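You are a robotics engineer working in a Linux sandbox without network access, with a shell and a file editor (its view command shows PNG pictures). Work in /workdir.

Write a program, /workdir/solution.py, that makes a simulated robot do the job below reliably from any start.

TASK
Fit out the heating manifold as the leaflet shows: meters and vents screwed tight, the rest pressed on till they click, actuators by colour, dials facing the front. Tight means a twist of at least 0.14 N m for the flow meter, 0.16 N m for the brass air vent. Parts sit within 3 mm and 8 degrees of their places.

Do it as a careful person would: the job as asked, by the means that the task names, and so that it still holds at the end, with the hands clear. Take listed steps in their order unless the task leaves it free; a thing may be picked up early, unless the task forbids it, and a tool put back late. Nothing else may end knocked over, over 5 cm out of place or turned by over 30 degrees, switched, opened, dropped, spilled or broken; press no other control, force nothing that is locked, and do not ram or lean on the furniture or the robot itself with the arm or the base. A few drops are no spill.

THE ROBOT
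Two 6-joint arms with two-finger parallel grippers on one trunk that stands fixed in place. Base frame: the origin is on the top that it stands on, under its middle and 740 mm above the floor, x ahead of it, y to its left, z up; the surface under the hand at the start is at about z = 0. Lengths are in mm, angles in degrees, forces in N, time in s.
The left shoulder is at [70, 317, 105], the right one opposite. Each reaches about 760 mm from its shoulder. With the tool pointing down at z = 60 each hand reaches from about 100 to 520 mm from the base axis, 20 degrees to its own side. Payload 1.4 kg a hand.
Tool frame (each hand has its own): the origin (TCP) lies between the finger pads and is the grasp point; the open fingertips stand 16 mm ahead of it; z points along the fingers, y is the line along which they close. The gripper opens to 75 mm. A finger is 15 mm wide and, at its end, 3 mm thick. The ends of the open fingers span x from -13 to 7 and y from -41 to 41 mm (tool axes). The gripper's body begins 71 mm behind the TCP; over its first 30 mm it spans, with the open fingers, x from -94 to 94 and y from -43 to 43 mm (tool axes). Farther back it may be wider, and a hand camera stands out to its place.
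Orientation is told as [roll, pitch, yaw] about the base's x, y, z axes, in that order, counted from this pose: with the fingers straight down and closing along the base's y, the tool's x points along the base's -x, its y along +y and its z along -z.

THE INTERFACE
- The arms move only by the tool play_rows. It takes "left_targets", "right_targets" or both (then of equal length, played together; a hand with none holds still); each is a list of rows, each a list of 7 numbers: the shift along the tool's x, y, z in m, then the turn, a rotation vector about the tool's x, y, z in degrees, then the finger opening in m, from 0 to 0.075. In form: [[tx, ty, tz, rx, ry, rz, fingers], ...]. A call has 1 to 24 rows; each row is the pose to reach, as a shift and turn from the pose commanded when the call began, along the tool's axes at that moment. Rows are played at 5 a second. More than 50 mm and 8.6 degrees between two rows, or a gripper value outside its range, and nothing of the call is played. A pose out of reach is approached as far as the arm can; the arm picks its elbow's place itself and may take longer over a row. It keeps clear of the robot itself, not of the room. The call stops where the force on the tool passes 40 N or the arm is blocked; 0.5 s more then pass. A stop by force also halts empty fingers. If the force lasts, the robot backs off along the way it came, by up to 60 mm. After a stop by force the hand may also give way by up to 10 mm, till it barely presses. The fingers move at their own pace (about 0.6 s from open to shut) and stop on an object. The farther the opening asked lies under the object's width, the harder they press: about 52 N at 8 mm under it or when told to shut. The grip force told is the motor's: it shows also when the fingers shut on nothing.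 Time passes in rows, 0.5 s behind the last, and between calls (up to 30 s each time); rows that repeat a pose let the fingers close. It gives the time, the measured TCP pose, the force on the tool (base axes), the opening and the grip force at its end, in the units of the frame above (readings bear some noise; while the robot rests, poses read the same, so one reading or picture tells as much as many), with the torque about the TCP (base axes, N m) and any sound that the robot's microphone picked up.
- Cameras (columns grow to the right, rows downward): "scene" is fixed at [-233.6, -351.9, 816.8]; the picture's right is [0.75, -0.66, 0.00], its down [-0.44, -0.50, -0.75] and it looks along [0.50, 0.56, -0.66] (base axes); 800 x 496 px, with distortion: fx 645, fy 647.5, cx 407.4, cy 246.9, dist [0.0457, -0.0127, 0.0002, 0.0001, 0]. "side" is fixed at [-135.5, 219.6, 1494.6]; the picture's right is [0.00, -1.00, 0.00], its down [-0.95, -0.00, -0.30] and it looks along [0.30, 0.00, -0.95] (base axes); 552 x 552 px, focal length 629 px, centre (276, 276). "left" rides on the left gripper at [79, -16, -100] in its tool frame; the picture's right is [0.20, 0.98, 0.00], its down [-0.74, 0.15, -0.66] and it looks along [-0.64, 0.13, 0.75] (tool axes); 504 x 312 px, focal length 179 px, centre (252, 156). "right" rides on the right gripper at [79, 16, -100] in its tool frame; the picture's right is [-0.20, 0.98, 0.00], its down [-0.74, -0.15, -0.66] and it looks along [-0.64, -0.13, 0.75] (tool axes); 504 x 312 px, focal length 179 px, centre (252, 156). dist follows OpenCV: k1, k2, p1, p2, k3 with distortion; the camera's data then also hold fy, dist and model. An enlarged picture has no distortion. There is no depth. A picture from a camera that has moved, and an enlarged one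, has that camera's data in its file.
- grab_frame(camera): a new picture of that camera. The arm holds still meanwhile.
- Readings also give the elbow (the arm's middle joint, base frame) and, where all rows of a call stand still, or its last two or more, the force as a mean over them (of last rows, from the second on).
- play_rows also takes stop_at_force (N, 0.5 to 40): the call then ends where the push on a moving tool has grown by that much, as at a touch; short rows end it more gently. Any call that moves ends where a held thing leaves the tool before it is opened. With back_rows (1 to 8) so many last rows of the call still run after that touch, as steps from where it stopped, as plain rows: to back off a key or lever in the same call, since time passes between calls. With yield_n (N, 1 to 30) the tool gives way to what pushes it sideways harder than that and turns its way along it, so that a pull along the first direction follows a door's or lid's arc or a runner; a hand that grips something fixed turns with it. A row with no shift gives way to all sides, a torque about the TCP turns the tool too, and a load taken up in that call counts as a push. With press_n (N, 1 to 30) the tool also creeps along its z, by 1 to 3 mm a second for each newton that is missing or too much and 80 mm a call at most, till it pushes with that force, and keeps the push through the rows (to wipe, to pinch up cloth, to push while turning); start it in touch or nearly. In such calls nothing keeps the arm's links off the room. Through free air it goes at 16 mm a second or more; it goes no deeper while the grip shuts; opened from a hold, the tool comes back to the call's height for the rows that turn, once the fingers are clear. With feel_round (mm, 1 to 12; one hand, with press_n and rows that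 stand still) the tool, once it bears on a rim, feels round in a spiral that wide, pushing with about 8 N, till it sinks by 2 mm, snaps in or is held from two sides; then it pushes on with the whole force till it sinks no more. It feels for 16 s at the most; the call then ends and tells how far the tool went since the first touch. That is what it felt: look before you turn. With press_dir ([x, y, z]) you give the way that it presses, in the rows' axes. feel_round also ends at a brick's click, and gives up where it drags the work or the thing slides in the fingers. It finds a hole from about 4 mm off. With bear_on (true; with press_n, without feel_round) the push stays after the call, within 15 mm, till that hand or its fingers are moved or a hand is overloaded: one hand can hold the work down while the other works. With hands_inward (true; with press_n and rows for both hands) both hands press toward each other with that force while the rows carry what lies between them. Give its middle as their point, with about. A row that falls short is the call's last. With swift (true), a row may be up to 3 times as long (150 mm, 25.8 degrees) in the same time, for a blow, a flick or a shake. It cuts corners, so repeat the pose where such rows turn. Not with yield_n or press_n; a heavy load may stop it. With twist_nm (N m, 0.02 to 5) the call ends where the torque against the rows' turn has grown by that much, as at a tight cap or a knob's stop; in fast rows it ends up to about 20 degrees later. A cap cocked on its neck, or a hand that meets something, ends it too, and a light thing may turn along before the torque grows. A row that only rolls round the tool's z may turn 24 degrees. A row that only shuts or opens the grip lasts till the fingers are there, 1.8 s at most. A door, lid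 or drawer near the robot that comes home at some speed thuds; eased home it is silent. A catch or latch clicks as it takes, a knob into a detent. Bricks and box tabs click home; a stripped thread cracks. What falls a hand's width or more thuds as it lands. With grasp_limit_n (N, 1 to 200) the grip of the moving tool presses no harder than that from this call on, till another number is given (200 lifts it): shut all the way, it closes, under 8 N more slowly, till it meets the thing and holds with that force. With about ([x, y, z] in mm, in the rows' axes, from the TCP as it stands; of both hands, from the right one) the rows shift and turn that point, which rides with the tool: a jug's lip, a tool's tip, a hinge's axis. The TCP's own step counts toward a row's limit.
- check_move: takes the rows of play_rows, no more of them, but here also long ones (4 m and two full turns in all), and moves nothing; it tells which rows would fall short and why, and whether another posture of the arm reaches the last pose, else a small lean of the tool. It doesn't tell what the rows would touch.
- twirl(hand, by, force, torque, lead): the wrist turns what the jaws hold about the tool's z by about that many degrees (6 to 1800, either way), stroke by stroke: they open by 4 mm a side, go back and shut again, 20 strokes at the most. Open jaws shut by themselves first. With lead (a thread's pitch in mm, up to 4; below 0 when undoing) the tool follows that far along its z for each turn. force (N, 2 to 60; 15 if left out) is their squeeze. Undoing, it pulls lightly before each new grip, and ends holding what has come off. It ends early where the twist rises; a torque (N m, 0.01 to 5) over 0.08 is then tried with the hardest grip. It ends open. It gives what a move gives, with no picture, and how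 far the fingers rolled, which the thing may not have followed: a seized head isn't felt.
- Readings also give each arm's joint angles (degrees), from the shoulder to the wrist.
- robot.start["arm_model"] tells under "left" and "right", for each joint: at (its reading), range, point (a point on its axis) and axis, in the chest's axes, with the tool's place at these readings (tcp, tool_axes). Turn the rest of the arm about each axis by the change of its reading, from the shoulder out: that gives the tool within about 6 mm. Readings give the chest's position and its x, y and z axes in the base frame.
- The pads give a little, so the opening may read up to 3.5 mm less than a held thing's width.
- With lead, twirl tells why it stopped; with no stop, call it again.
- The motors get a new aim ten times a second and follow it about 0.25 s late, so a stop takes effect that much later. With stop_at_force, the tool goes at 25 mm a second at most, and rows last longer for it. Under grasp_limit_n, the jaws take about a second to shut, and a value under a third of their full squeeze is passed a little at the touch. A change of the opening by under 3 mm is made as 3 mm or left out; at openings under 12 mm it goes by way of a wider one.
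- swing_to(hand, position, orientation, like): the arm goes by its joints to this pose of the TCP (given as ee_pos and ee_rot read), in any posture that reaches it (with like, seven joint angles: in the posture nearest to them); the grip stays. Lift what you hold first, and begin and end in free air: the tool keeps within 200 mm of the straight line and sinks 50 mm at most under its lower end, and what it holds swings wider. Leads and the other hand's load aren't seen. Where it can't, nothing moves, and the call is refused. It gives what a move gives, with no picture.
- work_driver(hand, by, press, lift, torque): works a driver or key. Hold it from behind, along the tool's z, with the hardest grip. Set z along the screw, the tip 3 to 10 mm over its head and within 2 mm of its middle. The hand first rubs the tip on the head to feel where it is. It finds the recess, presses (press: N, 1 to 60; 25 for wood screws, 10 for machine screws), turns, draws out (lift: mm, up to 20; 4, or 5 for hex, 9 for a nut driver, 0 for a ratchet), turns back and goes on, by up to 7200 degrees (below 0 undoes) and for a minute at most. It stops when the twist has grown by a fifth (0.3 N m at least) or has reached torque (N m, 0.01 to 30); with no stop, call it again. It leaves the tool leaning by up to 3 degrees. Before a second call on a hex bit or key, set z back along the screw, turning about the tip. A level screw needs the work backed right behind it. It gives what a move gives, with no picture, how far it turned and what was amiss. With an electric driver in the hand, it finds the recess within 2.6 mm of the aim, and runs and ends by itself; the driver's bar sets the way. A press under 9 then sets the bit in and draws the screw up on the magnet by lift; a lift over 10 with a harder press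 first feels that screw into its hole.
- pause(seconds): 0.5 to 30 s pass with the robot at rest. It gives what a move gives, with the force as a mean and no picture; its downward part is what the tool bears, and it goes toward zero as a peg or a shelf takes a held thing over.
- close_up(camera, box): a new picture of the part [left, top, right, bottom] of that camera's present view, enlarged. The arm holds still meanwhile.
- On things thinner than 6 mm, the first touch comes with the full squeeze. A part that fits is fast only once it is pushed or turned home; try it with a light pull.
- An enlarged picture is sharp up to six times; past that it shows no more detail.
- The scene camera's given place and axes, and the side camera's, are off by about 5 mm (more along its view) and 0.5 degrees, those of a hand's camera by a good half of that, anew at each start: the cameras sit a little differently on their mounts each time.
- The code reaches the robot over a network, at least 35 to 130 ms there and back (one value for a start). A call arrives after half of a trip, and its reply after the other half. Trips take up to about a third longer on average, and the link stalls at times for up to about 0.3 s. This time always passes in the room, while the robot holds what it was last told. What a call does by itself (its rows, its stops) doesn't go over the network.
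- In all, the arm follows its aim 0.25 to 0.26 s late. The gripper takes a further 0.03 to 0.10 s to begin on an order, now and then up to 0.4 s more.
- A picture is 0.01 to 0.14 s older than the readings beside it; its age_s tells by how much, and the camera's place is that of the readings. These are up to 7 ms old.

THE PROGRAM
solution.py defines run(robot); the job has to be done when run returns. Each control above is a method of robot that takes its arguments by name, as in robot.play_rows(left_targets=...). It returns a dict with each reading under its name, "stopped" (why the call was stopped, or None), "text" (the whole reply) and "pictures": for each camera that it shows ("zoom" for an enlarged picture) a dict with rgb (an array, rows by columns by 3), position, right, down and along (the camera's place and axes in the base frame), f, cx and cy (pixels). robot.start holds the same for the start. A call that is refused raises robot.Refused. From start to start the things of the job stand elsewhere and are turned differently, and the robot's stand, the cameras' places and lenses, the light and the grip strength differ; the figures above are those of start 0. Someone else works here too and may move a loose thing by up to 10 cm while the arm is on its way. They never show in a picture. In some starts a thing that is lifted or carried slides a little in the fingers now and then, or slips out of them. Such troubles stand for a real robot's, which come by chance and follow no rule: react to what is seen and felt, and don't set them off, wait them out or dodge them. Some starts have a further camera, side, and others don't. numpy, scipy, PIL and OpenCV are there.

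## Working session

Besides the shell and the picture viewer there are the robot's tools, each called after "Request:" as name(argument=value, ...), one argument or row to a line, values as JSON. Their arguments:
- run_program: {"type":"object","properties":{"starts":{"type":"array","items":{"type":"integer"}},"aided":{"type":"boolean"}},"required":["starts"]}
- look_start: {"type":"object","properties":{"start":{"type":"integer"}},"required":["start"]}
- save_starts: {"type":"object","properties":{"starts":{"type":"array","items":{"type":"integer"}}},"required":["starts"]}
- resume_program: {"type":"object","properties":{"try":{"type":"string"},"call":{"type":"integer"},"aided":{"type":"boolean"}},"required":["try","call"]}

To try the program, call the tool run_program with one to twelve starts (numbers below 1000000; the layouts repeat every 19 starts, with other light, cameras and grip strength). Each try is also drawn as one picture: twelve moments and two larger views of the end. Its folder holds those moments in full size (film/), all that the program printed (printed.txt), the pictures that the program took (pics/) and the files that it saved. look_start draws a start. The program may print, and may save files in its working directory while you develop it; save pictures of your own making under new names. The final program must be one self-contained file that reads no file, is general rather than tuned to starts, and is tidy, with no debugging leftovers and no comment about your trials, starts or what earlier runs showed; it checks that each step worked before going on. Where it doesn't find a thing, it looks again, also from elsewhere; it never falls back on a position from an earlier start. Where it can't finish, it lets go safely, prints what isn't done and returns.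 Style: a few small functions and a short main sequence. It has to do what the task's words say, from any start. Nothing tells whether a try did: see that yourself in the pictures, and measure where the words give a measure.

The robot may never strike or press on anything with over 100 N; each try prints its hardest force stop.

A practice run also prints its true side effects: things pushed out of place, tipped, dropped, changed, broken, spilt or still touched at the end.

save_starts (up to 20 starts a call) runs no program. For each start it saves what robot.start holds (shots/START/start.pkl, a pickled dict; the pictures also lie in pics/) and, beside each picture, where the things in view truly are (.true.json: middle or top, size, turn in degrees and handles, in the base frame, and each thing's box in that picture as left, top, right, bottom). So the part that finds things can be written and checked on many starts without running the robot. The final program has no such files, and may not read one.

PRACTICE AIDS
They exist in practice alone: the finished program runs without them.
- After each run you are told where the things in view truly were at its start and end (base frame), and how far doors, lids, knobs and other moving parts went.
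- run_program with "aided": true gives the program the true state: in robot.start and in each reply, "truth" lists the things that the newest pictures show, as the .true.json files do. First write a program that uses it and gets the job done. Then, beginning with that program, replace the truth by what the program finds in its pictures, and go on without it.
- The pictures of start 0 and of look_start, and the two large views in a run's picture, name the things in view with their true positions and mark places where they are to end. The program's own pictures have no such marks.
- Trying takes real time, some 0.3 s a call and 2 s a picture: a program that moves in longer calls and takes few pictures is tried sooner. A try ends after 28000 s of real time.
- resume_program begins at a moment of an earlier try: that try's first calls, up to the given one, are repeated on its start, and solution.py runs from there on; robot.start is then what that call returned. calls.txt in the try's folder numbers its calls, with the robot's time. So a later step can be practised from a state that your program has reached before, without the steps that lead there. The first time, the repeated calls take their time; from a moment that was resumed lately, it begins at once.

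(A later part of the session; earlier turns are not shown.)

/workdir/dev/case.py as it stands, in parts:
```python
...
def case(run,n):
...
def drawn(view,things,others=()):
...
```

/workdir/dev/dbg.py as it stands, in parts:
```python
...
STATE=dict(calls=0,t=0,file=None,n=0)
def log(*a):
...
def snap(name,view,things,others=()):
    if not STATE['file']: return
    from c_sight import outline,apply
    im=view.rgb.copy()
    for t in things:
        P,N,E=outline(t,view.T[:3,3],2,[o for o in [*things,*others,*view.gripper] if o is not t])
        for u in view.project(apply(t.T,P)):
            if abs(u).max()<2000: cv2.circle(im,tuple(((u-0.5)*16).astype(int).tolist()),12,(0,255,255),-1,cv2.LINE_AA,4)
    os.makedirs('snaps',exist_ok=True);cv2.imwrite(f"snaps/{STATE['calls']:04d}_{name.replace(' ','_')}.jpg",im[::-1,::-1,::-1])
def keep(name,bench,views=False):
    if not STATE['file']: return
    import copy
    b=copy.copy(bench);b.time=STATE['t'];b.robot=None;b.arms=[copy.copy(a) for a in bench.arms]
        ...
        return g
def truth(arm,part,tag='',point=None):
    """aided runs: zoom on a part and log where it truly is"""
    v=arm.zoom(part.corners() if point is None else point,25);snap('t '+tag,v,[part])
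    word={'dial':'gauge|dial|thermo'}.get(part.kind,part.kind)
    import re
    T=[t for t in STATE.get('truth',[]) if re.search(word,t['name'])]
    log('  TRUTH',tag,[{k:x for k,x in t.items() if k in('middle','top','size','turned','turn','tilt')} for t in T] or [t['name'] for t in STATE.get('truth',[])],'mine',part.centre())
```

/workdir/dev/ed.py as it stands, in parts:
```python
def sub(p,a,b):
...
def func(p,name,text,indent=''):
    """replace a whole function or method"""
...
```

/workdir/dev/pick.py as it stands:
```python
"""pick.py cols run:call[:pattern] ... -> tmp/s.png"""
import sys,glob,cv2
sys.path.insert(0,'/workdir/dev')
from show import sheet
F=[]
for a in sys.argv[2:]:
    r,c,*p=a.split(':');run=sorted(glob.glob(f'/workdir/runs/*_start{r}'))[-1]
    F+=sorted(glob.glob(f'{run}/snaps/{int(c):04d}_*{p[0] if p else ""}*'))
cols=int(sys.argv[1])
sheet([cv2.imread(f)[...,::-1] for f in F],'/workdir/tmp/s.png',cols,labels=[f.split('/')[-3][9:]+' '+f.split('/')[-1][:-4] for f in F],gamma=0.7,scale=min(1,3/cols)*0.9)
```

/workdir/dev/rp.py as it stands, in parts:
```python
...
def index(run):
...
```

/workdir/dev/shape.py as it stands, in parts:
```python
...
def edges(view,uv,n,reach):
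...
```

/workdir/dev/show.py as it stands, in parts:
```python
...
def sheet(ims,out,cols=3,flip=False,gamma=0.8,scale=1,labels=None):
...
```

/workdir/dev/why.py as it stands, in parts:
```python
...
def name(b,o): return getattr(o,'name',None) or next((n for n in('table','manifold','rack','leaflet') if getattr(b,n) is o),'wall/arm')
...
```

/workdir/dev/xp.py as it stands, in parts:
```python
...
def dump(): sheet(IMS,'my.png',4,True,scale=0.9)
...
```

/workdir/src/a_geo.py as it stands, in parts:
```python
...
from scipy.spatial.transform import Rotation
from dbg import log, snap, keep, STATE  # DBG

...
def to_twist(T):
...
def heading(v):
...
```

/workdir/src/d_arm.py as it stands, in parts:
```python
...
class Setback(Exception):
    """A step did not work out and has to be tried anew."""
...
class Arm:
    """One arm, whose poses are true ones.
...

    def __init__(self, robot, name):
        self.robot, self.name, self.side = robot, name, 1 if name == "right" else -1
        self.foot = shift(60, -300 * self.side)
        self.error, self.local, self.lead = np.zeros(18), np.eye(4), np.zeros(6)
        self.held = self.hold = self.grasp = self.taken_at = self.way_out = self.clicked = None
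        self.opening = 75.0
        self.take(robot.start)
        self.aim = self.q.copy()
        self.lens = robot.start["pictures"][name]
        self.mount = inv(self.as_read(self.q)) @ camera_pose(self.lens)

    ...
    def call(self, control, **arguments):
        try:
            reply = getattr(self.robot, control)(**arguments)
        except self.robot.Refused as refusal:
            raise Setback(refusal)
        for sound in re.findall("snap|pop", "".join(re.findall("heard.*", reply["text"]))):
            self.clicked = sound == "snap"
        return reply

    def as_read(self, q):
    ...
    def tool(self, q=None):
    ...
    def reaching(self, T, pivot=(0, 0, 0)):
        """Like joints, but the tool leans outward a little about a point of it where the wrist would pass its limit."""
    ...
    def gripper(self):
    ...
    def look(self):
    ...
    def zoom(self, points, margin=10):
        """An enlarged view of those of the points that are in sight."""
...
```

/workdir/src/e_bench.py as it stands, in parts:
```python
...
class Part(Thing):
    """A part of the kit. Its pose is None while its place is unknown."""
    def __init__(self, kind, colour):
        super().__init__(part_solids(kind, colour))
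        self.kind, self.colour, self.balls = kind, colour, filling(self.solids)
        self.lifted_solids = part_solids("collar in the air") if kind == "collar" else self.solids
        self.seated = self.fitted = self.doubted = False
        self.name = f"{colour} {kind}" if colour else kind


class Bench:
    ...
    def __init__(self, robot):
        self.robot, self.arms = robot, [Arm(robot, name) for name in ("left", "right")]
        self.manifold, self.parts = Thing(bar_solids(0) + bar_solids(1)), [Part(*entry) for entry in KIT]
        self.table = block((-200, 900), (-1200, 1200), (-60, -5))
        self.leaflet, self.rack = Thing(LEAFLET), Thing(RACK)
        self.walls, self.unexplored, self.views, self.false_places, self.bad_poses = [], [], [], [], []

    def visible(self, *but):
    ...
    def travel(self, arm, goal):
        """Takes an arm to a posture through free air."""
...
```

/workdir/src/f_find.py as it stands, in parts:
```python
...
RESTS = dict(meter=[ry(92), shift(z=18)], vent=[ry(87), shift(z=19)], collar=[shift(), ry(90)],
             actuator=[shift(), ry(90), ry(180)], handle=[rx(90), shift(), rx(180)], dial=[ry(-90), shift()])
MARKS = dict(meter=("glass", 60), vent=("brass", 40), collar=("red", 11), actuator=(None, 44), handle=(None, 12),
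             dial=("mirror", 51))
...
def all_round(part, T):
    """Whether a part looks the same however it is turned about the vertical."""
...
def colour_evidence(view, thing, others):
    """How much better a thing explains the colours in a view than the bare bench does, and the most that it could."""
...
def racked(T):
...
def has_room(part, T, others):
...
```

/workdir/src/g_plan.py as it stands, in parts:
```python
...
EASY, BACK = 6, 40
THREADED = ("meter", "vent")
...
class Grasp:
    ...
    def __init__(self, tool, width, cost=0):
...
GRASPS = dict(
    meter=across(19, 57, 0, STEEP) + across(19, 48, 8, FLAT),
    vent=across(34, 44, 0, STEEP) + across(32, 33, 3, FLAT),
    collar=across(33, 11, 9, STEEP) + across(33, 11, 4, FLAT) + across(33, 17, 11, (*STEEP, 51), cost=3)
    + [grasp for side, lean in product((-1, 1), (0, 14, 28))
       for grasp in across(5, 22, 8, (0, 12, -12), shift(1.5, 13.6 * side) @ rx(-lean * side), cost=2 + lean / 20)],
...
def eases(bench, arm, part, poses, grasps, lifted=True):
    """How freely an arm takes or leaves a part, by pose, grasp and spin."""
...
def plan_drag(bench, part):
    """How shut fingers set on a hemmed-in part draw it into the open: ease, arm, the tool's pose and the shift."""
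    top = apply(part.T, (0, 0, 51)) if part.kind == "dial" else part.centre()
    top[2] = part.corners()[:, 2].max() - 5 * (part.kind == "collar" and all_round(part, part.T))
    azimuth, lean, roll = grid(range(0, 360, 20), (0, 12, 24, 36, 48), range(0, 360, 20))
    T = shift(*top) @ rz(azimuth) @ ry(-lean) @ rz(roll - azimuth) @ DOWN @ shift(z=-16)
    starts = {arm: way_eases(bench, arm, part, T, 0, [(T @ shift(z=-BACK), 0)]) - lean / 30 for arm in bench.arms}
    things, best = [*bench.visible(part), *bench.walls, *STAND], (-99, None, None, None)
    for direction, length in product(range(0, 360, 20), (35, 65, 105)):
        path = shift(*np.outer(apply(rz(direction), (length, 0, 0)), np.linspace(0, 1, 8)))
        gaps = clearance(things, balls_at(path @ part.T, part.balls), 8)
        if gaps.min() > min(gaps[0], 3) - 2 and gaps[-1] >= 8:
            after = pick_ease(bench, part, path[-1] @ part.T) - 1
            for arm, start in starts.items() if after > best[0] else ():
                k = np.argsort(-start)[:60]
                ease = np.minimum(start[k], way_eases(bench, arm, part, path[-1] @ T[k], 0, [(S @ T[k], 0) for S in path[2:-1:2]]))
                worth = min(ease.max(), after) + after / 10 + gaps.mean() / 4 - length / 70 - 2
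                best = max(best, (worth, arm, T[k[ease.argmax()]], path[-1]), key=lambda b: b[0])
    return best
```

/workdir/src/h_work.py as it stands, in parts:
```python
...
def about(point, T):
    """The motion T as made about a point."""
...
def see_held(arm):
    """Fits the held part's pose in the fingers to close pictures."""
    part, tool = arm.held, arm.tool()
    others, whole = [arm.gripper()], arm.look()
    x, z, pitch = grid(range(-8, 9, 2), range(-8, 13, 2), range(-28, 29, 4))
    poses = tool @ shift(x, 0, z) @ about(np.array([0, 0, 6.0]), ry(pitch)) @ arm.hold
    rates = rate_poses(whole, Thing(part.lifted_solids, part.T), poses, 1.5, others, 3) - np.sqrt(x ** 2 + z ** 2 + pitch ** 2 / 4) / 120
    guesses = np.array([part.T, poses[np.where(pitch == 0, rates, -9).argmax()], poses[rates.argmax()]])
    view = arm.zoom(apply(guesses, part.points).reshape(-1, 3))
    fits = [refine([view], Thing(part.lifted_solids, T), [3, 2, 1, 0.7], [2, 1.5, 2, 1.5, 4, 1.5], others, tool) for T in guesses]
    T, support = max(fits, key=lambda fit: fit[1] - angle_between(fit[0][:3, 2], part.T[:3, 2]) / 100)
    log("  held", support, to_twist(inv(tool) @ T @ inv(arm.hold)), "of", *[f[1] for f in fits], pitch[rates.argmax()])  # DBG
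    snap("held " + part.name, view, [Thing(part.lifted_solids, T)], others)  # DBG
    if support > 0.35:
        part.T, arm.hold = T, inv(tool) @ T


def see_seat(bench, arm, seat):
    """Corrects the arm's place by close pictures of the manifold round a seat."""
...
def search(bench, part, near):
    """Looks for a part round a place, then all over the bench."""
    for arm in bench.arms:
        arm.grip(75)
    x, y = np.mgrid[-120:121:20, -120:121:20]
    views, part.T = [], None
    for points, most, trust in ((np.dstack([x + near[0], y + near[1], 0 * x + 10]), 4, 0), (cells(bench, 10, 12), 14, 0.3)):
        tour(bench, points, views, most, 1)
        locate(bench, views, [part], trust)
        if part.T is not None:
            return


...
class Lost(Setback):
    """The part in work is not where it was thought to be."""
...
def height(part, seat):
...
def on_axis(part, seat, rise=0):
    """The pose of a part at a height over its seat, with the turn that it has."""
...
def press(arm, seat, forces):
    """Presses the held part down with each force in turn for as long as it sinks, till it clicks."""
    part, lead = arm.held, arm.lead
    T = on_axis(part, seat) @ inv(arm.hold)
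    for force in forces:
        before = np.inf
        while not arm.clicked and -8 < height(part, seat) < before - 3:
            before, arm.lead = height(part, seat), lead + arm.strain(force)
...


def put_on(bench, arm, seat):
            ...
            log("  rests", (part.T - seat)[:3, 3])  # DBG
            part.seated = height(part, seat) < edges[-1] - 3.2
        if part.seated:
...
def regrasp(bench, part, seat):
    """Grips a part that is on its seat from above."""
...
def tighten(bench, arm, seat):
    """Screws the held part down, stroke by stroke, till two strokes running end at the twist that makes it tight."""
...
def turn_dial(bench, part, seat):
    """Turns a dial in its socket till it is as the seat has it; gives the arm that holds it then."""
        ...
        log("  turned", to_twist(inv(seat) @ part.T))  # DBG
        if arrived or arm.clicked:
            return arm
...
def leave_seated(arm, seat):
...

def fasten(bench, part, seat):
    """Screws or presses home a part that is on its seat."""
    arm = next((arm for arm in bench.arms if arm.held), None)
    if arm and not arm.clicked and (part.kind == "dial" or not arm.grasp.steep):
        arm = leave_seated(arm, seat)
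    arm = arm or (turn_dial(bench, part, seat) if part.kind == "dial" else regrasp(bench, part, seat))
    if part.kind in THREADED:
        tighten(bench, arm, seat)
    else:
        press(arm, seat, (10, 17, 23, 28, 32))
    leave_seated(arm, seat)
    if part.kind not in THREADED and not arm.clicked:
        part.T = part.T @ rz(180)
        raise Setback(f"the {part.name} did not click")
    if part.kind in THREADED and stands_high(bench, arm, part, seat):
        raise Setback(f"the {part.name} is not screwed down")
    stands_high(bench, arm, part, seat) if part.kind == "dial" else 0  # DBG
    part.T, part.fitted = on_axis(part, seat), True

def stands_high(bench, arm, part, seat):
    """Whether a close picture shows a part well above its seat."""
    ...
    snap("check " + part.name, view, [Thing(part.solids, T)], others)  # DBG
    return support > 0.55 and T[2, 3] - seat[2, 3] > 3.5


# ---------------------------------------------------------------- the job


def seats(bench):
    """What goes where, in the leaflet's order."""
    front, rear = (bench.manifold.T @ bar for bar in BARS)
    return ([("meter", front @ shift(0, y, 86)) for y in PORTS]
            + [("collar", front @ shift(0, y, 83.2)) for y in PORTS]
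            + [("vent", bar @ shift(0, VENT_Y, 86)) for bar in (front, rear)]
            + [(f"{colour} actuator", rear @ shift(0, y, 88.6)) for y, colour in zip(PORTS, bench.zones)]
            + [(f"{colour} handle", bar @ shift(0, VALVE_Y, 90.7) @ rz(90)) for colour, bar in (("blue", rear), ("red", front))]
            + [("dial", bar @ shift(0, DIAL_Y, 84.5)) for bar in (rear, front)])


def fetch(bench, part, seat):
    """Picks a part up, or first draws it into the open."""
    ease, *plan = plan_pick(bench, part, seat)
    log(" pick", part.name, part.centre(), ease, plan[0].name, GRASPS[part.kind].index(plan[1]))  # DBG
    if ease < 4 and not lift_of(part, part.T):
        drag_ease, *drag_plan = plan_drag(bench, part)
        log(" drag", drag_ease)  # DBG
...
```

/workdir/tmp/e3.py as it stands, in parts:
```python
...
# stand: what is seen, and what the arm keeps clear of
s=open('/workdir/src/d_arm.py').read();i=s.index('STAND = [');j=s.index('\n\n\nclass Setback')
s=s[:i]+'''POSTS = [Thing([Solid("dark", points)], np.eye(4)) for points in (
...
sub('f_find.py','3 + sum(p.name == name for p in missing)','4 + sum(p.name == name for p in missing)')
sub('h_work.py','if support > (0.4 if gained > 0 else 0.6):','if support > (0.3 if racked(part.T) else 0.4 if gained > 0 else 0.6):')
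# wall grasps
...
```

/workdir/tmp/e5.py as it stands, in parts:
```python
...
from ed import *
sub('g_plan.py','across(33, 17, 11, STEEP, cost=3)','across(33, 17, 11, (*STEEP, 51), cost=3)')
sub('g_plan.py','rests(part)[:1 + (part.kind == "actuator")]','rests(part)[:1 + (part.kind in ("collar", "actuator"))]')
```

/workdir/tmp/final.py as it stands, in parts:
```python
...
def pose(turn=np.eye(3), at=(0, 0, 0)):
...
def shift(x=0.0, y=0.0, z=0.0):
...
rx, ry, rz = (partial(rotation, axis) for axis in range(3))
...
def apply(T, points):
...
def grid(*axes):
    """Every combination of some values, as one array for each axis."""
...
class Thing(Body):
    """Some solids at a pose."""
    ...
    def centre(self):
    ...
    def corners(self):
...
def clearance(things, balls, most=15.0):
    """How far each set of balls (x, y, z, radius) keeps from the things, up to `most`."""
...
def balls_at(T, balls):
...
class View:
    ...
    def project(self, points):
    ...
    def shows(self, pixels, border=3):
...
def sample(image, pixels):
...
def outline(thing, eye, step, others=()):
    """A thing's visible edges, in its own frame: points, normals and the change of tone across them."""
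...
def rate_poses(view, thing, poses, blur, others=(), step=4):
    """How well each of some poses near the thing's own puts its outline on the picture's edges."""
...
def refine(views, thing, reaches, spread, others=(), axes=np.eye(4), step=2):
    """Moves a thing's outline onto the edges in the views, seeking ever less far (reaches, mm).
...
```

```bash
cd /workdir; cat > tmp/w1.py <<'E'
import sys;sys.path[:0]=['/workdir/dev']
from case import *
from show import sheet
import time
def turns(part):
    """Orientations all round"""
    return pose(Rotation.random(600 if part.kind in("handle","dial") else 200,random_state=0).as_matrix())
def any_pose(arm,whole,solids,starts,offsets,others):
    trial,tries=Thing(solids),[]
    for trial.T in starts:
        scores=rate_poses(whole,trial,offsets@trial.T,2,others,3)
        tries.append((scores.max(),offsets[scores.argmax()]@trial.T))
    tries=sorted(tries,key=lambda t:-t[0])[:12]
    view=arm.zoom(apply(np.array([T for _,T in tries]),trial.points).reshape(-1,3))
    fits=[refine([view],Thing(solids,T),[5,4,3,2,1.5,1,0.7],[4,4,4,12,12,12],others) for _,T in tries]
    print('   ',[f'{t[0]:.2f}>{f[1]:.2f}' for t,f in zip(tries,fits)])
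    return max(fits,key=lambda f:f[1])
if __name__=='__main__':
  ims=[];lab=[]
  for c in sys.argv[1:]:
    r,n=c.split(':');run=sorted(glob.glob(f'/workdir/runs/04[45]_start{r}'))[-1].split('/')[-1]
    b,arm,part,line=case(run,int(n));t=time.time();print(c,line.strip()[:40])
    R=turns(part)@shift(*-part.middle)
    if line.startswith('held'):
        others=[arm.gripper()];solids=part.lifted_solids
        starts=shift(*part.centre())@R
        x,z=grid(range(-12,13,3),range(-12,13,3));off=arm.tool()@shift(x,0,z)@inv(arm.tool())
    else:
        others=[*b.visible(part),arm.gripper()];solids=part.solids
        starts=shift(*part.centre()[:2],-apply(R,part.points)[...,2].min(1))@R
        off=shift(*grid(*[range(-30,31,3)]*2))
    T,s=any_pose(arm,arm.look(),solids,starts,off,others)
    g,m=colour_evidence(arm.look(),Thing(solids,T),b.visible(part))
    print('   ',round(s,2),round(g/m,2),'low',apply(T,part.points)[:,2].min().round(1),'z',T[:3,2].round(2),'t',round(time.time()-t,1))
    ims.append(drawn(arm.zoom(),[Thing(solids,T)],others));lab.append(f'{c} {s:.2f}')
  sheet(ims,'/workdir/tmp/s.png',4,labels=lab,gamma=0.7,scale=0.68)
E
python tmp/w1.py 21:621 21:880 21:922 25:928 25:1336 26:1335 27:907 27:1373 27:1411 27:1482 27:1163 27:1525 25:1267 26:633 27:1229 27:1420
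```

```text
21:621 inspect collar 0.09 0.05 [ 3.9 -7.4 -0.4
    ['0.75>0.87', '0.69>0.87', '0.68>0.87', '0.68>0.83', '0.56>0.87', '0.55>0.85', '0.54>0.87', '0.54>0.43', '0.53>0.10', '0.50>0.10', '0.49>0.40', '0.48>0.38']
    0.87 0.48 low -0.0 z [ 0.6 -0.8 -0. ] t 1.7
21:880 inspect collar 0.14 0.15 [-2.9 14.3  3. 
    ['0.68>0.27', '0.66>0.26', '0.65>0.18', '0.64>0.18', '0.63>0.22', '0.63>0.20', '0.63>0.25', '0.62>0.44', '0.62>0.23', '0.62>0.08', '0.62>0.21', '0.62>0.26']
    0.44 0.09 low 0.9 z [-0.8  0.5 -0. ] t 1.7
21:922 inspect collar 0.17 0.49 [6.9 0.2 0.1] [
    ['0.86>0.77', '0.84>0.72', '0.83>0.71', '0.83>0.77', '0.79>0.45', '0.79>0.31', '0.79>0.30', '0.78>0.72', '0.76>0.72', '0.74>0.77', '0.72>0.28', '0.71>0.35']
    0.77 0.75 low -1.3 z [ 0. -0. -1.] t 1.8
25:928 inspect green actuator 0.02 -0.41 [-3.6 
    ['0.80>0.76', '0.78>0.38', '0.77>0.96', '0.63>0.45', '0.62>0.75', '0.60>0.79', '0.58>0.37', '0.58>0.77', '0.56>0.75', '0.56>0.73', '0.55>0.38', '0.53>0.80']
    0.96 0.47 low 1.6 z [-0. -0.  1.] t 2.2
25:1336 inspect red handle 0.36 0.73 [-0.9 -1.7 
    ['0.76>0.57', '0.73>0.59', '0.73>0.64', '0.70>0.50', '0.69>0.36', '0.67>0.51', '0.65>0.58', '0.63>0.23', '0.62>0.53', '0.62>0.31', '0.61>0.49', '0.61>0.28']
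    0.64 0.72 low 0.2 z [ 0.3 -1.  -0.1] t 4.1
26:1335 inspect dial 0.03 -0.01 [-14.4 -12.9  -0
    ['0.71>0.30', '0.69>0.33', '0.68>0.31', '0.66>0.21', '0.64>0.38', '0.64>0.65', '0.62>0.09', '0.62>0.27', '0.61>0.30', '0.60>0.33', '0.59>0.40', '0.58>0.66']
    0.66 0.57 low 0.7 z [-1. -0. -0.] t 5.9
27:907 inspect yellow actuator 0.33 0.59 [-4.2 
    ['0.86>0.24', '0.81>0.22', '0.78>0.26', '0.77>0.33', '0.73>0.25', '0.70>0.22', '0.69>0.71', '0.66>0.23', '0.64>0.61', '0.64>0.33', '0.63>0.23', '0.62>0.72']
    0.72 0.65 low 2.1 z [ 0.2  1.  -0.1] t 1.5
27:1373 inspect dial 0.15 0.33 [-2.8 -4.6 -0.1] 
    ['0.60>0.24', '0.59>0.28', '0.59>0.58', '0.59>0.56', '0.58>0.67', '0.57>0.13', '0.56>0.13', '0.56>0.22', '0.55>0.46', '0.55>0.19', '0.55>0.44', '0.54>0.41']
    0.67 0.6 low 1.6 z [-0.7  0.6  0.4] t 5.4
27:1411 inspect dial 0.18 0.33 [ 3.5  4.3 -0.2] 
    ['0.72>0.26', '0.72>0.36', '0.71>0.42', '0.69>0.33', '0.67>0.39', '0.66>0.25', '0.63>0.33', '0.61>0.30', '0.61>0.41', '0.61>0.20', '0.61>0.25', '0.60>0.24']
    0.42 0.86 low 0.2 z [-1.   0.1  0.1] t 5.4
27:1482 inspect dial 0.17 0.19 [ 1.8  1.  -0.2] 
    ['0.74>0.33', '0.63>0.25', '0.63>0.30', '0.59>0.34', '0.57>0.35', '0.57>0.26', '0.55>0.22', '0.54>0.29', '0.54>0.31', '0.54>0.28', '0.53>0.20', '0.53>0.30']
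    0.35 0.74 low -7.2 z [-0.5  0.8  0.4] t 5.4
27:1163 inspect orange actuator 0.00 -0.92 [-7.2
    ['0.15>0.07', '0.15>0.07', '0.15>0.06', '0.15>0.07', '0.14>0.07', '0.14>0.03', '0.13>0.10', '0.13>0.04', '0.12>0.06', '0.12>0.04', '0.12>0.01', '0.12>0.03']
    0.1 -0.74 low -0.6 z [-0.8  0.2 -0.6] t 1.9
27:1525 inspect dial 0.00 -0.83 [ 6.6 10.2 -0.1]
    ['0.44>0.00', '0.43>0.00', '0.42>0.04', '0.42>0.00', '0.38>0.00', '0.38>0.00', '0.36>0.00', '0.36>0.03', '0.36>0.00', '0.35>0.00', '0.34>0.00', '0.33>0.07']
    0.07 -0.93 low -1.1 z [-0.2  1.   0. ] t 4.6
25:1267 held 0.19 [  1.6   0.8   6.1  -0.4 -16.5
    ['0.93>0.84', '0.86>0.75', '0.85>0.60', '0.84>0.88', '0.83>0.65', '0.83>0.67', '0.80>0.80', '0.78>0.40', '0.75>0.65', '0.74>0.42', '0.74>0.80', '0.72>0.53']
    0.88 0.68 low 40.7 z [ 0.9  0.4 -0.1] t 1.1
26:633 held 0.11 [-3.5 -1.3 -9.1  0.4 -0.5 -0.1
    ['0.48>0.24', '0.46>0.28', '0.45>0.23', '0.44>0.14', '0.42>0.09', '0.41>0.31', '0.40>0.19', '0.40>0.18', '0.40>0.18', '0.39>0.29', '0.39>0.40', '0.39>0.21']
    0.4 0.48 low 41.1 z [ 0.  -0.2  1. ] t 2.3
27:1229 held 0.26 [-3.2 -1.3  2.4  0.2 -1.2 -0.5
    ['0.90>0.47', '0.87>0.87', '0.84>0.65', '0.83>0.66', '0.78>0.49', '0.78>0.35', '0.78>0.59', '0.76>0.68', '0.75>0.59', '0.74>0.55', '0.71>0.16', '0.70>0.27']
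    0.87 0.81 low 26.9 z [-1.   0.3 -0.1] t 1.1
27:1420 held 0.18 [-1.6  0.2 -0.5  0.2  2.2 -0.2
    ['0.46>0.30', '0.44>0.37', '0.44>0.37', '0.44>0.38', '0.41>0.19', '0.40>0.24', '0.40>0.55', '0.39>0.37', '0.39>0.20', '0.39>0.23', '0.39>0.30', '0.39>0.35']
    0.55 0.62 low 24.1 z [-1.  -0.1 -0.1] t 2.0
```

View /workdir/tmp/s.png

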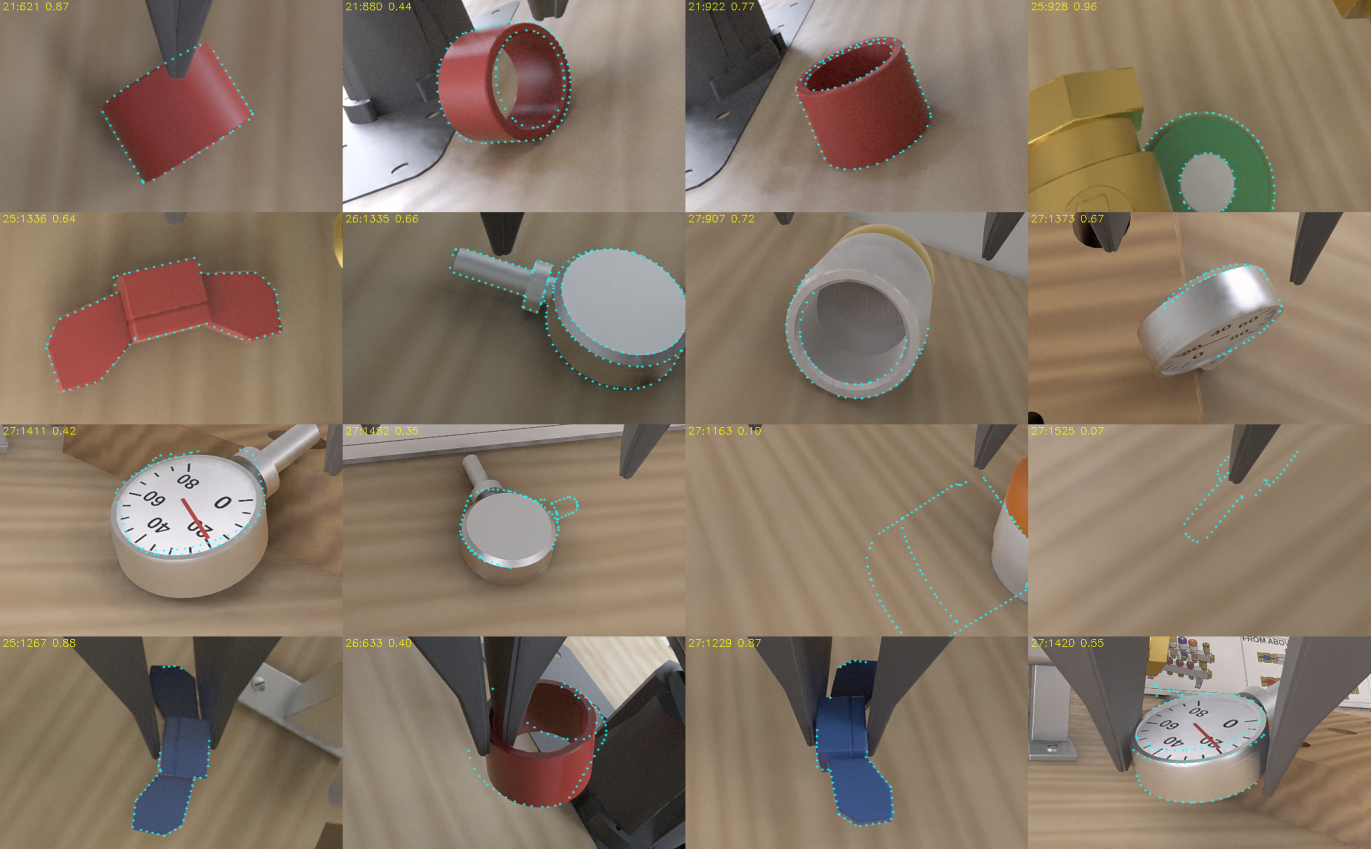

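```bash
cd /workdir; cat > tmp/w2.py <<'E'
import sys;sys.path[:0]=['/workdir/dev']
from case import *
from show import sheet
import time
def any_pose(arm,whole,part,solids,starts,offsets,others,fixed):
    trial,tries=Thing(solids),[]
    for trial.T in starts:
        scores=rate_poses(whole,trial,offsets@trial.T,2,whole.gripper,3)
        tries.append((scores.max(),offsets[scores.argmax()]@trial.T))
    tries=[t for t in sorted(tries,key=lambda t:-t[0])[:400] if clearance(fixed,balls_at(t[1],part.balls)[None])[0]>-7][:40]
    view=arm.zoom(apply(np.array([T for _,T in tries]),trial.points).reshape(-1,3))
    fits=[refine([view],Thing(solids,T),[5,4,3,2,1.5,1,0.7],[4,4,4,12,12,12],others) for _,T in tries]
    def seen(T): 
        P=outline(Thing(solids,T),view.T[:3,3],2,others)[0];return view.shows(view.project(apply(T,P))).sum()
    n=[seen(f[0]) for f in fits]
    k=np.argsort([-f[1]*m**.5 for f,m in zip(fits,n)])
    print('   ',[f'{i}:{tries[i][0]:.2f}>{fits[i][1]:.2f}/{n[i]}' for i in k[:7]])
    return fits[k[0]]
if __name__=='__main__':
  ims=[];lab=[]
  for c in sys.argv[1:]:
    r,n=c.split(':');run=sorted(glob.glob(f'/workdir/runs/04[45]_start{r}'))[-1].split('/')[-1]
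    b,arm,part,line=case(run,int(n));t=time.time();print(c,line.strip()[:40])
    R=pose(Rotation.random(2500 if part.kind=="dial" else 400,random_state=0).as_matrix())
    R=np.concatenate([R,*[rz(np.arange(0,360,6))@T for T in RESTS[part.kind]]])
    mark=np.array([0,0,MARKS[part.kind][1]]) if part.kind=='dial' else part.middle
    R=shift(*-apply(R,mark).T)@R;c0=apply(part.T,mark)
    if line.startswith('held'):
        others=[arm.gripper()];solids=part.lifted_solids;fixed=[]
        starts=shift(*c0)@R
        x,z=grid(range(-12,13,3),range(-12,13,3));off=arm.tool()@shift(x,0,z)@inv(arm.tool())
    else:
        others=[*b.visible(part),arm.gripper()];solids=part.solids;fixed=b.visible(part)
        starts=shift(*c0[:2],-apply(R,part.points)[...,2].min(1))@R
        off=shift(*grid(*[range(-30,31,3)]*2))
    T,s=any_pose(arm,arm.look(),part,solids,starts,off,others,fixed)
    g,m=colour_evidence(arm.look(),Thing(solids,T),b.visible(part))
    print('   ',round(s,2),round(g/m,2),'low',apply(T,part.points)[:,2].min().round(1),'z',T[:3,2].round(2),'x',T[:3,0].round(2),'t',round(time.time()-t,1))
    ims.append(drawn(arm.zoom(),[Thing(solids,T)],others));lab.append(f'{c} {s:.2f}')
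  sheet(ims,'/workdir/tmp/s.png',3,labels=lab,gamma=0.7,scale=0.85)
E
python tmp/w2.py 26:1335 26:1374 27:1373 27:1411 27:1482 27:1420
```

```text
26:1335 inspect dial 0.03 -0.01 [-14.4 -12.9  -0
    ['38:0.62>0.68/161', '29:0.63>0.67/161', '26:0.63>0.66/161', '11:0.67>0.66/162', '19:0.66>0.66/161', '34:0.62>0.66/161', '25:0.64>0.71/123']
    0.68 0.57 low 0.7 z [-1. -0. -0.] x [-0.  0.  1.] t 18.9
26:1374 inspect dial 0.05 -0.52 [13.1 -5.7 -0. ]
    ['16:0.67>0.80/100', '33:0.63>0.80/99', '37:0.63>0.77/99', '2:0.75>0.75/101', '18:0.67>0.74/101', '0:0.77>0.74/98', '19:0.67>0.73/91']
    0.8 0.85 low -1.5 z [-1.  0. -0.] x [-0. -0.  1.] t 18.5
27:1373 inspect dial 0.15 0.33 [-2.8 -4.6 -0.1] 
    ['33:0.49>0.64/91', '6:0.58>0.64/89', '19:0.52>0.64/85', '22:0.51>0.61/89', '14:0.55>0.61/89', '10:0.56>0.60/89', '15:0.55>0.56/94']
    0.64 0.49 low 0.6 z [0.1 0.1 1. ] x [ 0.7  0.8 -0.1] t 18.9
27:1411 inspect dial 0.18 0.33 [ 3.5  4.3 -0.2] 
    ['19:0.61>0.78/85', '23:0.60>0.50/122', '4:0.67>0.47/133', '38:0.58>0.46/137', '16:0.62>0.45/133', '37:0.58>0.41/133', '36:0.59>0.45/96']
    0.78 0.55 low -2.5 z [-0.3  0.8 -0.4] x [ 0.2 -0.4 -0.9] t 19.5
27:1482 inspect dial 0.17 0.19 [ 1.8  1.  -0.2] 
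    ['30:0.54>0.44/92', '27:0.54>0.44/89', '23:0.56>0.43/70', '5:0.63>0.41/76', '1:0.68>0.38/84', '7:0.60>0.36/83', '3:0.64>0.33/93']
    0.44 0.61 low 5.1 z [-0.9 -0.2  0.2] x [-0.2 -0.4 -0.9] t 18.6
27:1420 held 0.18 [-1.6  0.2 -0.5  0.2  2.2 -0.2
    ['20:0.46>0.52/92', '38:0.44>0.53/79', '16:0.47>0.53/66', '12:0.47>0.51/61', '26:0.45>0.51/60', '32:0.45>0.40/85', '2:0.50>0.43/63']
    0.52 0.62 low 24.0 z [-1.   0.1 -0.2] x [-0.2  0.3  0.9] t 8.5
```

View /workdir/tmp/s.png

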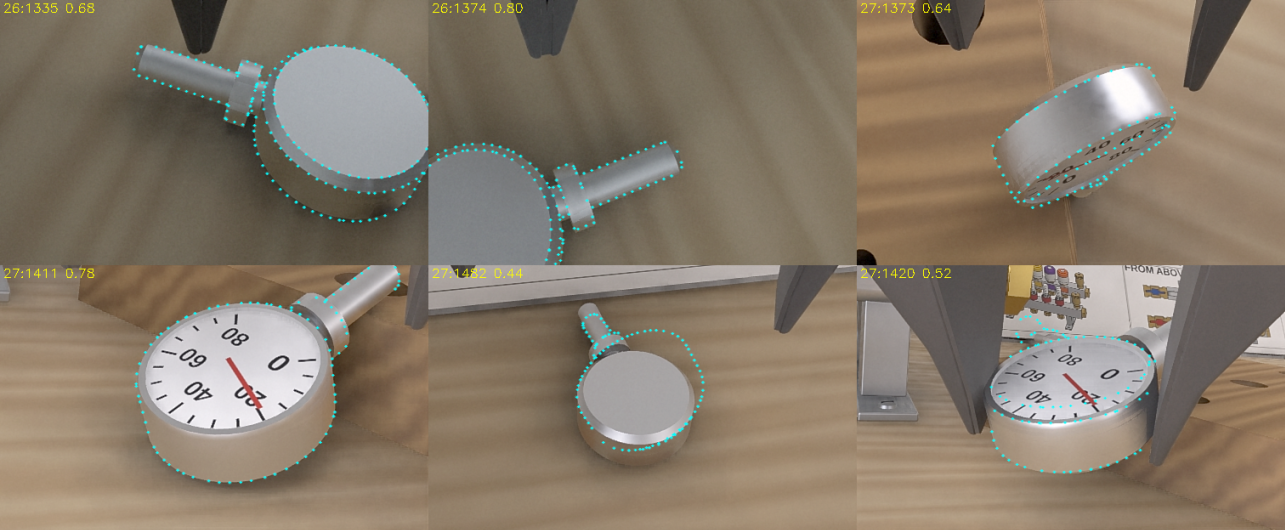

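```bash
cd /workdir; cat > tmp/e1.py <<'E'
import sys;sys.path[:0]=['/workdir/dev']
from ed import *
# shared click
sub('d_arm.py','''    def __init__(self, robot, name):
        self.robot, self.name, self.side = robot, name, 1 if name == "right" else -1''','''    def __init__(self, robot, name, sounds):
        self.robot, self.name, self.sounds, self.side = robot, name, sounds, 1 if name == "right" else -1''')
sub('d_arm.py','self.taken_at = self.way_out = self.clicked = None','self.taken_at = self.way_out = None')
sub('d_arm.py','''        for sound in re.findall("snap|pop", "".join(re.findall("heard.*", reply["text"]))):
            self.clicked = sound == "snap"
        return reply
''','''        self.sounds += re.findall("snap|pop", "".join(re.findall("heard.*", reply["text"])))
        return reply

    def clicked(self):
        """Whether the part in work has been heard to snap on, and not to pop off since."""
        return self.sounds[-1:] == ["snap"]
''')
sub('e_bench.py','''        self.robot, self.arms = robot, [Arm(robot, name) for name in ("left", "right")]
''','''        self.robot, self.sounds = robot, []
        self.arms = [Arm(robot, name, self.sounds) for name in ("left", "right")]
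''')
sub('h_work.py','while not arm.clicked and','while not arm.clicked() and')
sub('h_work.py','''    for arm in bench.arms:
        arm.clicked = False
''','''    bench.sounds.clear()
''')
sub('h_work.py','if arrived or arm.clicked:','if arrived:')
sub('h_work.py','part.seated = height(part, seat) < edges[-1] - 3.2','part.seated = arm.clicked() or -4 < height(part, seat) < edges[-1] - 3.2')
func('h_work.py','inspect','''
def any_pose(arm, part, starts, offsets, spread, things=()):
    """Like refine, for a part in close pictures, from poses that differ widely; each is tried at some offsets."""
    whole, trial, tries = arm.look(), Thing(part.lifted_solids if part is arm.held else part.solids), []
    for trial.T in starts:
        scores = rate_poses(whole, trial, offsets @ trial.T, 2, whole.gripper, 3)
        tries.append((scores.max(), offsets[scores.argmax()] @ trial.T))
    tries = [part.T] + [T for _, T in sorted(tries, key=lambda t: -t[0])[:400] if has_room(part, T, things)][:30]
    view, others, fits = arm.zoom(apply(np.array(tries), part.points).reshape(-1, 3)), [*things, *whole.gripper], []
    for trial.T in tries:
        trial.T, support = refine([view], trial, [5, 4, 3, 2, 1.5, 1, 0.7], spread, others)
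        fits.append((support * len(outline(trial, view.T[:3, 3], 2, others)[0]) ** 0.5, trial.T, support))
    snap("any " + part.name, view, [Thing(trial.solids, max(fits, key=lambda fit: fit[0])[1])], others)  # DBG
    return max(fits, key=lambda fit: fit[0])[1:]


def tumbled(part):
    """A part turned in all ways, with the middle of its bulk at the origin."""
    return pose(Rotation.random(2500 if part.kind == "dial" else 400, random_state=0).as_matrix()) @ shift(*-part.bulk)


def loose_fits(bench, arm, part, whole):
    """Fits of a loose part to close pictures: as it was, then in any of its rests, then leaning in any way."""
    things, seen = bench.visible(part), Thing(part.solids, part.T)
    others = [*things, *whole.gripper]
    x, y, yaw = grid(range(-12, 13, 2), range(-12, 13, 2), [0] if all_round(part, part.T) else range(-20, 21, 5))
    poses = shift(x, y) @ about(part.centre(), rz(yaw)) @ part.T
    seen.T = poses[(rate_poses(whole, seen, poses, 2, others, 3) - np.hypot(x, y) / 400).argmax()]
    view = arm.zoom(seen.corners())
    T, support = refine([view], seen, [4, 3, 2, 1, 0.7], [4, 4, 2.5, 0.3, 0.3, 8], others)
    snap("inspect " + part.name, view, [Thing(part.solids, T)], others)  # DBG
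    yield T, support - (0.3 if racked(part.T) else 0.4)
    resting = np.concatenate([rz(np.arange(0, 360, 6)) @ T @ shift(*-part.bulk) for T in RESTS[part.kind]])
    place, eye = apply(part.T, part.bulk), whole.T[:3, 3]
    for turns, tilt in () if racked(part.T) else ((resting, 0.3), (tumbled(part), 12)):
        heights = -apply(turns, part.points)[..., 2].min(1)
        x, y = place[:2, None] + 0.6 * np.outer((eye - place)[:2], heights - place[2]) / (eye - place)[2]
        offsets = shift(*grid(*[np.arange(-38.5, 39, 3.5)] * 2))
        T, support = any_pose(arm, part, shift(x, y, heights) @ turns, offsets, [4, 4, 3, tilt, tilt, 12], things)
        yield T, support - 0.5


def inspect(bench, arm, part):
    """Fits a loose part's pose to close pictures. If they don't show it, it is lost; after that less will do."""
    whole = arm.look()
    for T, surplus in loose_fits(bench, arm, part, whole):
        gained, most = colour_evidence(whole, Thing(part.solids, T), bench.visible(part))
        log("  inspect", part.name, surplus, gained / most, apply(T, part.middle) - part.centre(), to_twist(T @ inv(part.T))[3:])  # DBG
        if surplus + 0.15 * part.doubted > (0 if gained > 0 or racked(T) else 0.2):
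            part.T, part.doubted = T, False
            return
    raise Lost(f"the {part.name} is not where it was")
''')
sub('h_work.py','''    if support > 0.35:
        part.T, arm.hold = T, inv(tool) @ T
''','''    if support < 0.35 and not arm.grasp.by_wall:
        x, z = grid(*[range(-12, 13, 3)] * 2)
        starts = shift(*apply(part.T, part.bulk)) @ tumbled(part)
        T, support = any_pose(arm, part, starts, tool @ shift(x, 0, z) @ inv(tool), [4, 4, 4, 12, 12, 12])
        log("  held anyhow", support, to_twist(inv(tool) @ T @ inv(arm.hold)))  # DBG
        support -= 0.25
    if support > 0.35:
        part.T, arm.hold = T, inv(tool) @ T
''')
sub('e_bench.py','''        self.seated = self.fitted''','''        self.bulk = np.array([0, 0, 51.0]) if kind == "dial" else self.middle
        self.seated = self.fitted''')
sub('g_plan.py','top = apply(part.T, (0, 0, 51)) if part.kind == "dial" else part.centre()','top = apply(part.T, part.bulk)')
func('h_work.py','fasten','''
def fasten(bench, part, seat):
    """Screws or presses home a part that is on its seat."""
    arm = next((arm for arm in bench.arms if arm.held), None)
    if arm and (part.kind == "dial" or not (arm.grasp.steep or arm.clicked())):
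        arm = leave_seated(arm, seat)
    arm = arm or (turn_dial(bench, part, seat) if part.kind == "dial" else regrasp(bench, part, seat))
    if part.kind in THREADED:
        tighten(bench, arm, seat)
    else:
        press(arm, seat, (10, 17, 23, 28, 32))
    leave_seated(arm, seat)
    if part.kind == "dial" and not faces_front(bench, part, seat):
        raise Setback("the dial does not face the front")
    if stands_high(bench, arm, part, seat) if part.kind in THREADED else not arm.clicked():
        raise Setback(f"the {part.name} is not home")
    part.T, part.fitted = on_axis(part, seat), True
''')
sub('h_work.py','''    return support > 0.55 and T[2, 3] - seat[2, 3] > 3.5
''','''    return support > 0.55 and T[2, 3] - seat[2, 3] > 3.5


def faces_front(bench, dial, seat):
    """Looks at a dial in its socket from the front, and tells whether its printed side is turned straight there."""
    grasps = [grasp for grasp in GRASPS["dial"] if grasp.steep and grasp.width > 20]
    ease = np.array([eases(bench, arm, dial, [seat], grasps, lifted=False)[0, :, 0] for arm in bench.arms])
    k, g = np.unravel_index(ease.argmax(), ease.shape)
    arm = bench.arms[k]
    bench.travel(arm, arm.reaching(seat @ grasps[g].tool @ shift(z=-BACK)))
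    see_seat(bench, arm, seat)
    starts = dial.T @ rz(np.arange(0, 360, 15))
    T, support = any_pose(arm, dial, starts, shift(z=np.arange(-8, 9, 2)), [0.7, 0.7, 4, 1, 1, 15])
    T = T @ rz(180 * ((inv(seat) @ T)[0, 0] < 0))
    y, z = np.mgrid[-12:12:0.4, 39:63:0.4]
    view = arm.zoom(dial.corners())
    grey = sample(view.smooth, view.project(apply(T, np.dstack([0 * y - 7, y, z])))).mean(-1)
    printed = np.mean(grey < 0.8 * cv2.GaussianBlur(grey, (0, 0), 4)) > 0.015
    log("  check dial", support, to_twist(inv(seat) @ T), "thought", heading((inv(seat) @ dial.T)[:3, 0]), "print", 100 * np.mean(grey < 0.8 * cv2.GaussianBlur(grey, (0, 0), 4)))  # DBG
    truth(arm, dial, "dial")  # DBG
    dial.T = on_axis(Thing(dial.solids, T), seat, height(dial, seat)) @ rz(180 * (not printed))
    return abs(heading((inv(seat) @ dial.T)[:3, 0])) < 5
''')
sub('a_geo.py','import log, snap, keep, STATE','import log, snap, keep, truth, STATE')
E
python tmp/e1.py; cat > dev/fix.py <<'E'
"""brings an old pickled state up to date"""
from h_work import *
def update(b):
    b.__dict__.setdefault('bad_poses',[]);b.__dict__.setdefault('sounds',[])
    for p in b.parts:
        n=Part(p.kind,p.colour);p.solids,p.points,p.balls,p.lifted_solids,p.bulk=n.solids,n.points,n.balls,n.lifted_solids,n.bulk
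    for a in b.arms:
        for k in ('taken_at','grasp'): a.__dict__.setdefault(k,None)
        a.__dict__.pop('clicked',None);a.sounds=b.sounds
    return b
E
python - <<'E'
s=open('/workdir/dev/dbg.py').read()
i=s.index('def truth(')
s=s[:i]+'''def truth(arm,part,tag='',point=None):
    """aided runs: where the newest picture's things of this kind truly are"""
    import re
    if 'truth' not in STATE: return
    word={'dial':'gauge|dial|thermo'}.get(part.kind,part.kind)
    T=[t for t in STATE.get('truth',[]) if re.search(word,t['name'])]
    log('  TRUTH',tag,[{k:x for k,x in t.items() if k not in('box','name','handles')} for t in T] or [t['name'] for t in STATE.get('truth',[])],'mine',part.centre())
'''
s=s.replace('''[::-1,::-1,::-1])
''','''[::-1,::-1,::-1])
    if name.startswith('any'):
        import copy;v=copy.copy(view);v.smooth=None;v.toned={};pickle.dump((v,[t.T for t in things]),open(f"snaps/{STATE['calls']:04d}.pkl",'wb'))
''')
open('/workdir/dev/dbg.py','w').write(s)
E
sed -i 's/\*{pat}\*/*{pat}*jpg/' dev/snaps.py; sed -i 's/else ""}\*/else ""}*jpg/' dev/pick.py
cat > tmp/w3.py <<'E'
import sys;sys.path[:0]=['/workdir/dev']
from case import *
from show import sheet
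import time
dbg.STATE['loud']=True
ims=[];lab=[]
for c in sys.argv[1:]:
    r,n=c.split(':');run=sorted(glob.glob(f'/workdir/runs/04[45]_start{r}'))[-1].split('/')[-1]
    b,arm,part,line=case(run,int(n));t=time.time();print(c);part.doubted=False
    try: see_held(arm) if line.startswith('held') else inspect(b,arm,part)
    except Lost: print('   LOST');continue
    ims.append(drawn(arm.zoom(),[part]));lab.append(f'{c} {time.time()-t:.0f}s')
sheet(ims,'/workdir/tmp/s.png',4,labels=lab,gamma=0.7,scale=0.68)
E
python tmp/w3.py 21:621 21:880 21:922 25:928 25:1336 26:1335 27:907 27:1373 27:1411 27:1482 27:1163 27:1525 25:1267 27:1229 28:1201 27:1420
```

```text
21:621
  inspect collar -0.40 -0.50 [ 11.2 -11.2   0. ] [-0.   0.   0.1]
  inspect collar 0.37 0.48 [ 17.2 -25.4   5.5] [-94.4  48.5  94.2]
21:880
  inspect collar 0.04 0.09 [ 0.5 -4.   1.4] [-0.  -0.  11.6]
21:922
  inspect collar -0.32 -0.12 [  6.6 -12.9  -1.8] [ 0.   0.  16.4]
  inspect collar 0.28 0.75 [22.4 -9.9 -6.4] [ 59.6  67.5 -10.1]
25:928
  inspect green actuator 0.15 0.50 [-4.6 -9.9 -1.1] [-0.   0.   0.4]
25:1336
  inspect red handle 0.04 0.72 [ 0.3 -2.4 -0.3] [0.  0.  1.3]
26:1335
  inspect dial 0.21 0.55 [3.5 2.7 1.1] [-0.  -0.1 -0.3]
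27:907
  inspect yellow actuator -0.04 0.67 [-1.8 -0.6  2.1] [-0.   0.  -9.5]
  inspect yellow actuator -0.05 0.63 [-3.1 -3.9  5. ] [-0.   0.  -5.9]
  inspect yellow actuator 0.21 0.62 [-5.6 -6.2  4.5] [ -37.7 -149.1   13.3]
27:1373
  inspect dial -0.26 0.37 [-2.9 -2.2 -0. ] [ -0.    0.  -27.6]
  inspect dial 0.12 0.46 [-2.8 -1.6 -2.4] [ -0.1   0.  -51.9]
27:1411
  inspect dial -0.23 0.35 [ 2.8  4.8 -0.3] [ 0.  0. 19.]
  inspect dial -0.15 -0.16 [-62.4  25.4  27.6] [-5.2 90.1 13.5]
  inspect dial 0.28 0.55 [-10.4 -12.   10.6] [134.8 -99.3  35.9]
27:1482
  inspect dial -0.21 0.18 [1.1 1.7 0.1] [ 0.   0.  -8.1]
  inspect dial -0.23 0.28 [ 6.3 -0.1  1.1] [  -0.    -0.  -100.9]
  inspect dial -0.03 0.76 [ 34.5 -21.1 -28.1] [-43.  -56.4 -27.8]
   LOST
27:1163
  inspect orange actuator -0.40 -0.92 [-4.   2.1 -0.3] [ 0. -0.  0.]
  inspect orange actuator -0.44 -0.56 [ 30.4 -29.3  -6.6] [-59.   74.7  57. ]
  inspect orange actuator -0.35 -0.72 [ 15.7 -38.8   1.1] [  59.6 -119.3  -46.3]
   LOST
27:1525
  inspect dial -0.40 -0.80 [-0.   0.6  0. ] [  0.   -0.  -15.3]
  inspect dial -0.47 -0.92 [ 2.2 15.2 28.2] [-75.2  54.6 -43. ]
  inspect dial -0.31 -0.91 [ 1.3 18.7 28. ] [-68.7  51.4 -29.3]
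   LOST
25:1267
  held 0.13 [ 0.2  1.1  0.2 -0.4 -0.3  0.5] of 0.13 0.13 0.13 0.00
  held anyhow 0.88 [ 3.6 -1.  -0.  -1.5  9.5 16.2]
27:1229
  held 0.31 [-1.7 -1.4 -1.8  0.3  3.5 -1. ] of 0.29 0.26 0.31 4.00
  held anyhow 0.87 [  1.6   0.3  -3.3  -2.1   7.  -13. ]
28:1201
  held 0.17 [  1.7   1.1   0.5  -0.2 -12.    0.2] of 0.14 0.14 0.17 -12.00
  held anyhow 0.75 [  3.    0.8  18.7 -21.8 158.5  -3.9]
27:1420
  held 0.25 [-7.6 -0.1 -8.9  0.5  1.7 -0.6] of 0.20 0.25 0.27 -20.00
  held anyhow 0.52 [   2.1   -7.4   10.6 -122.2   67.9   80.4]
```

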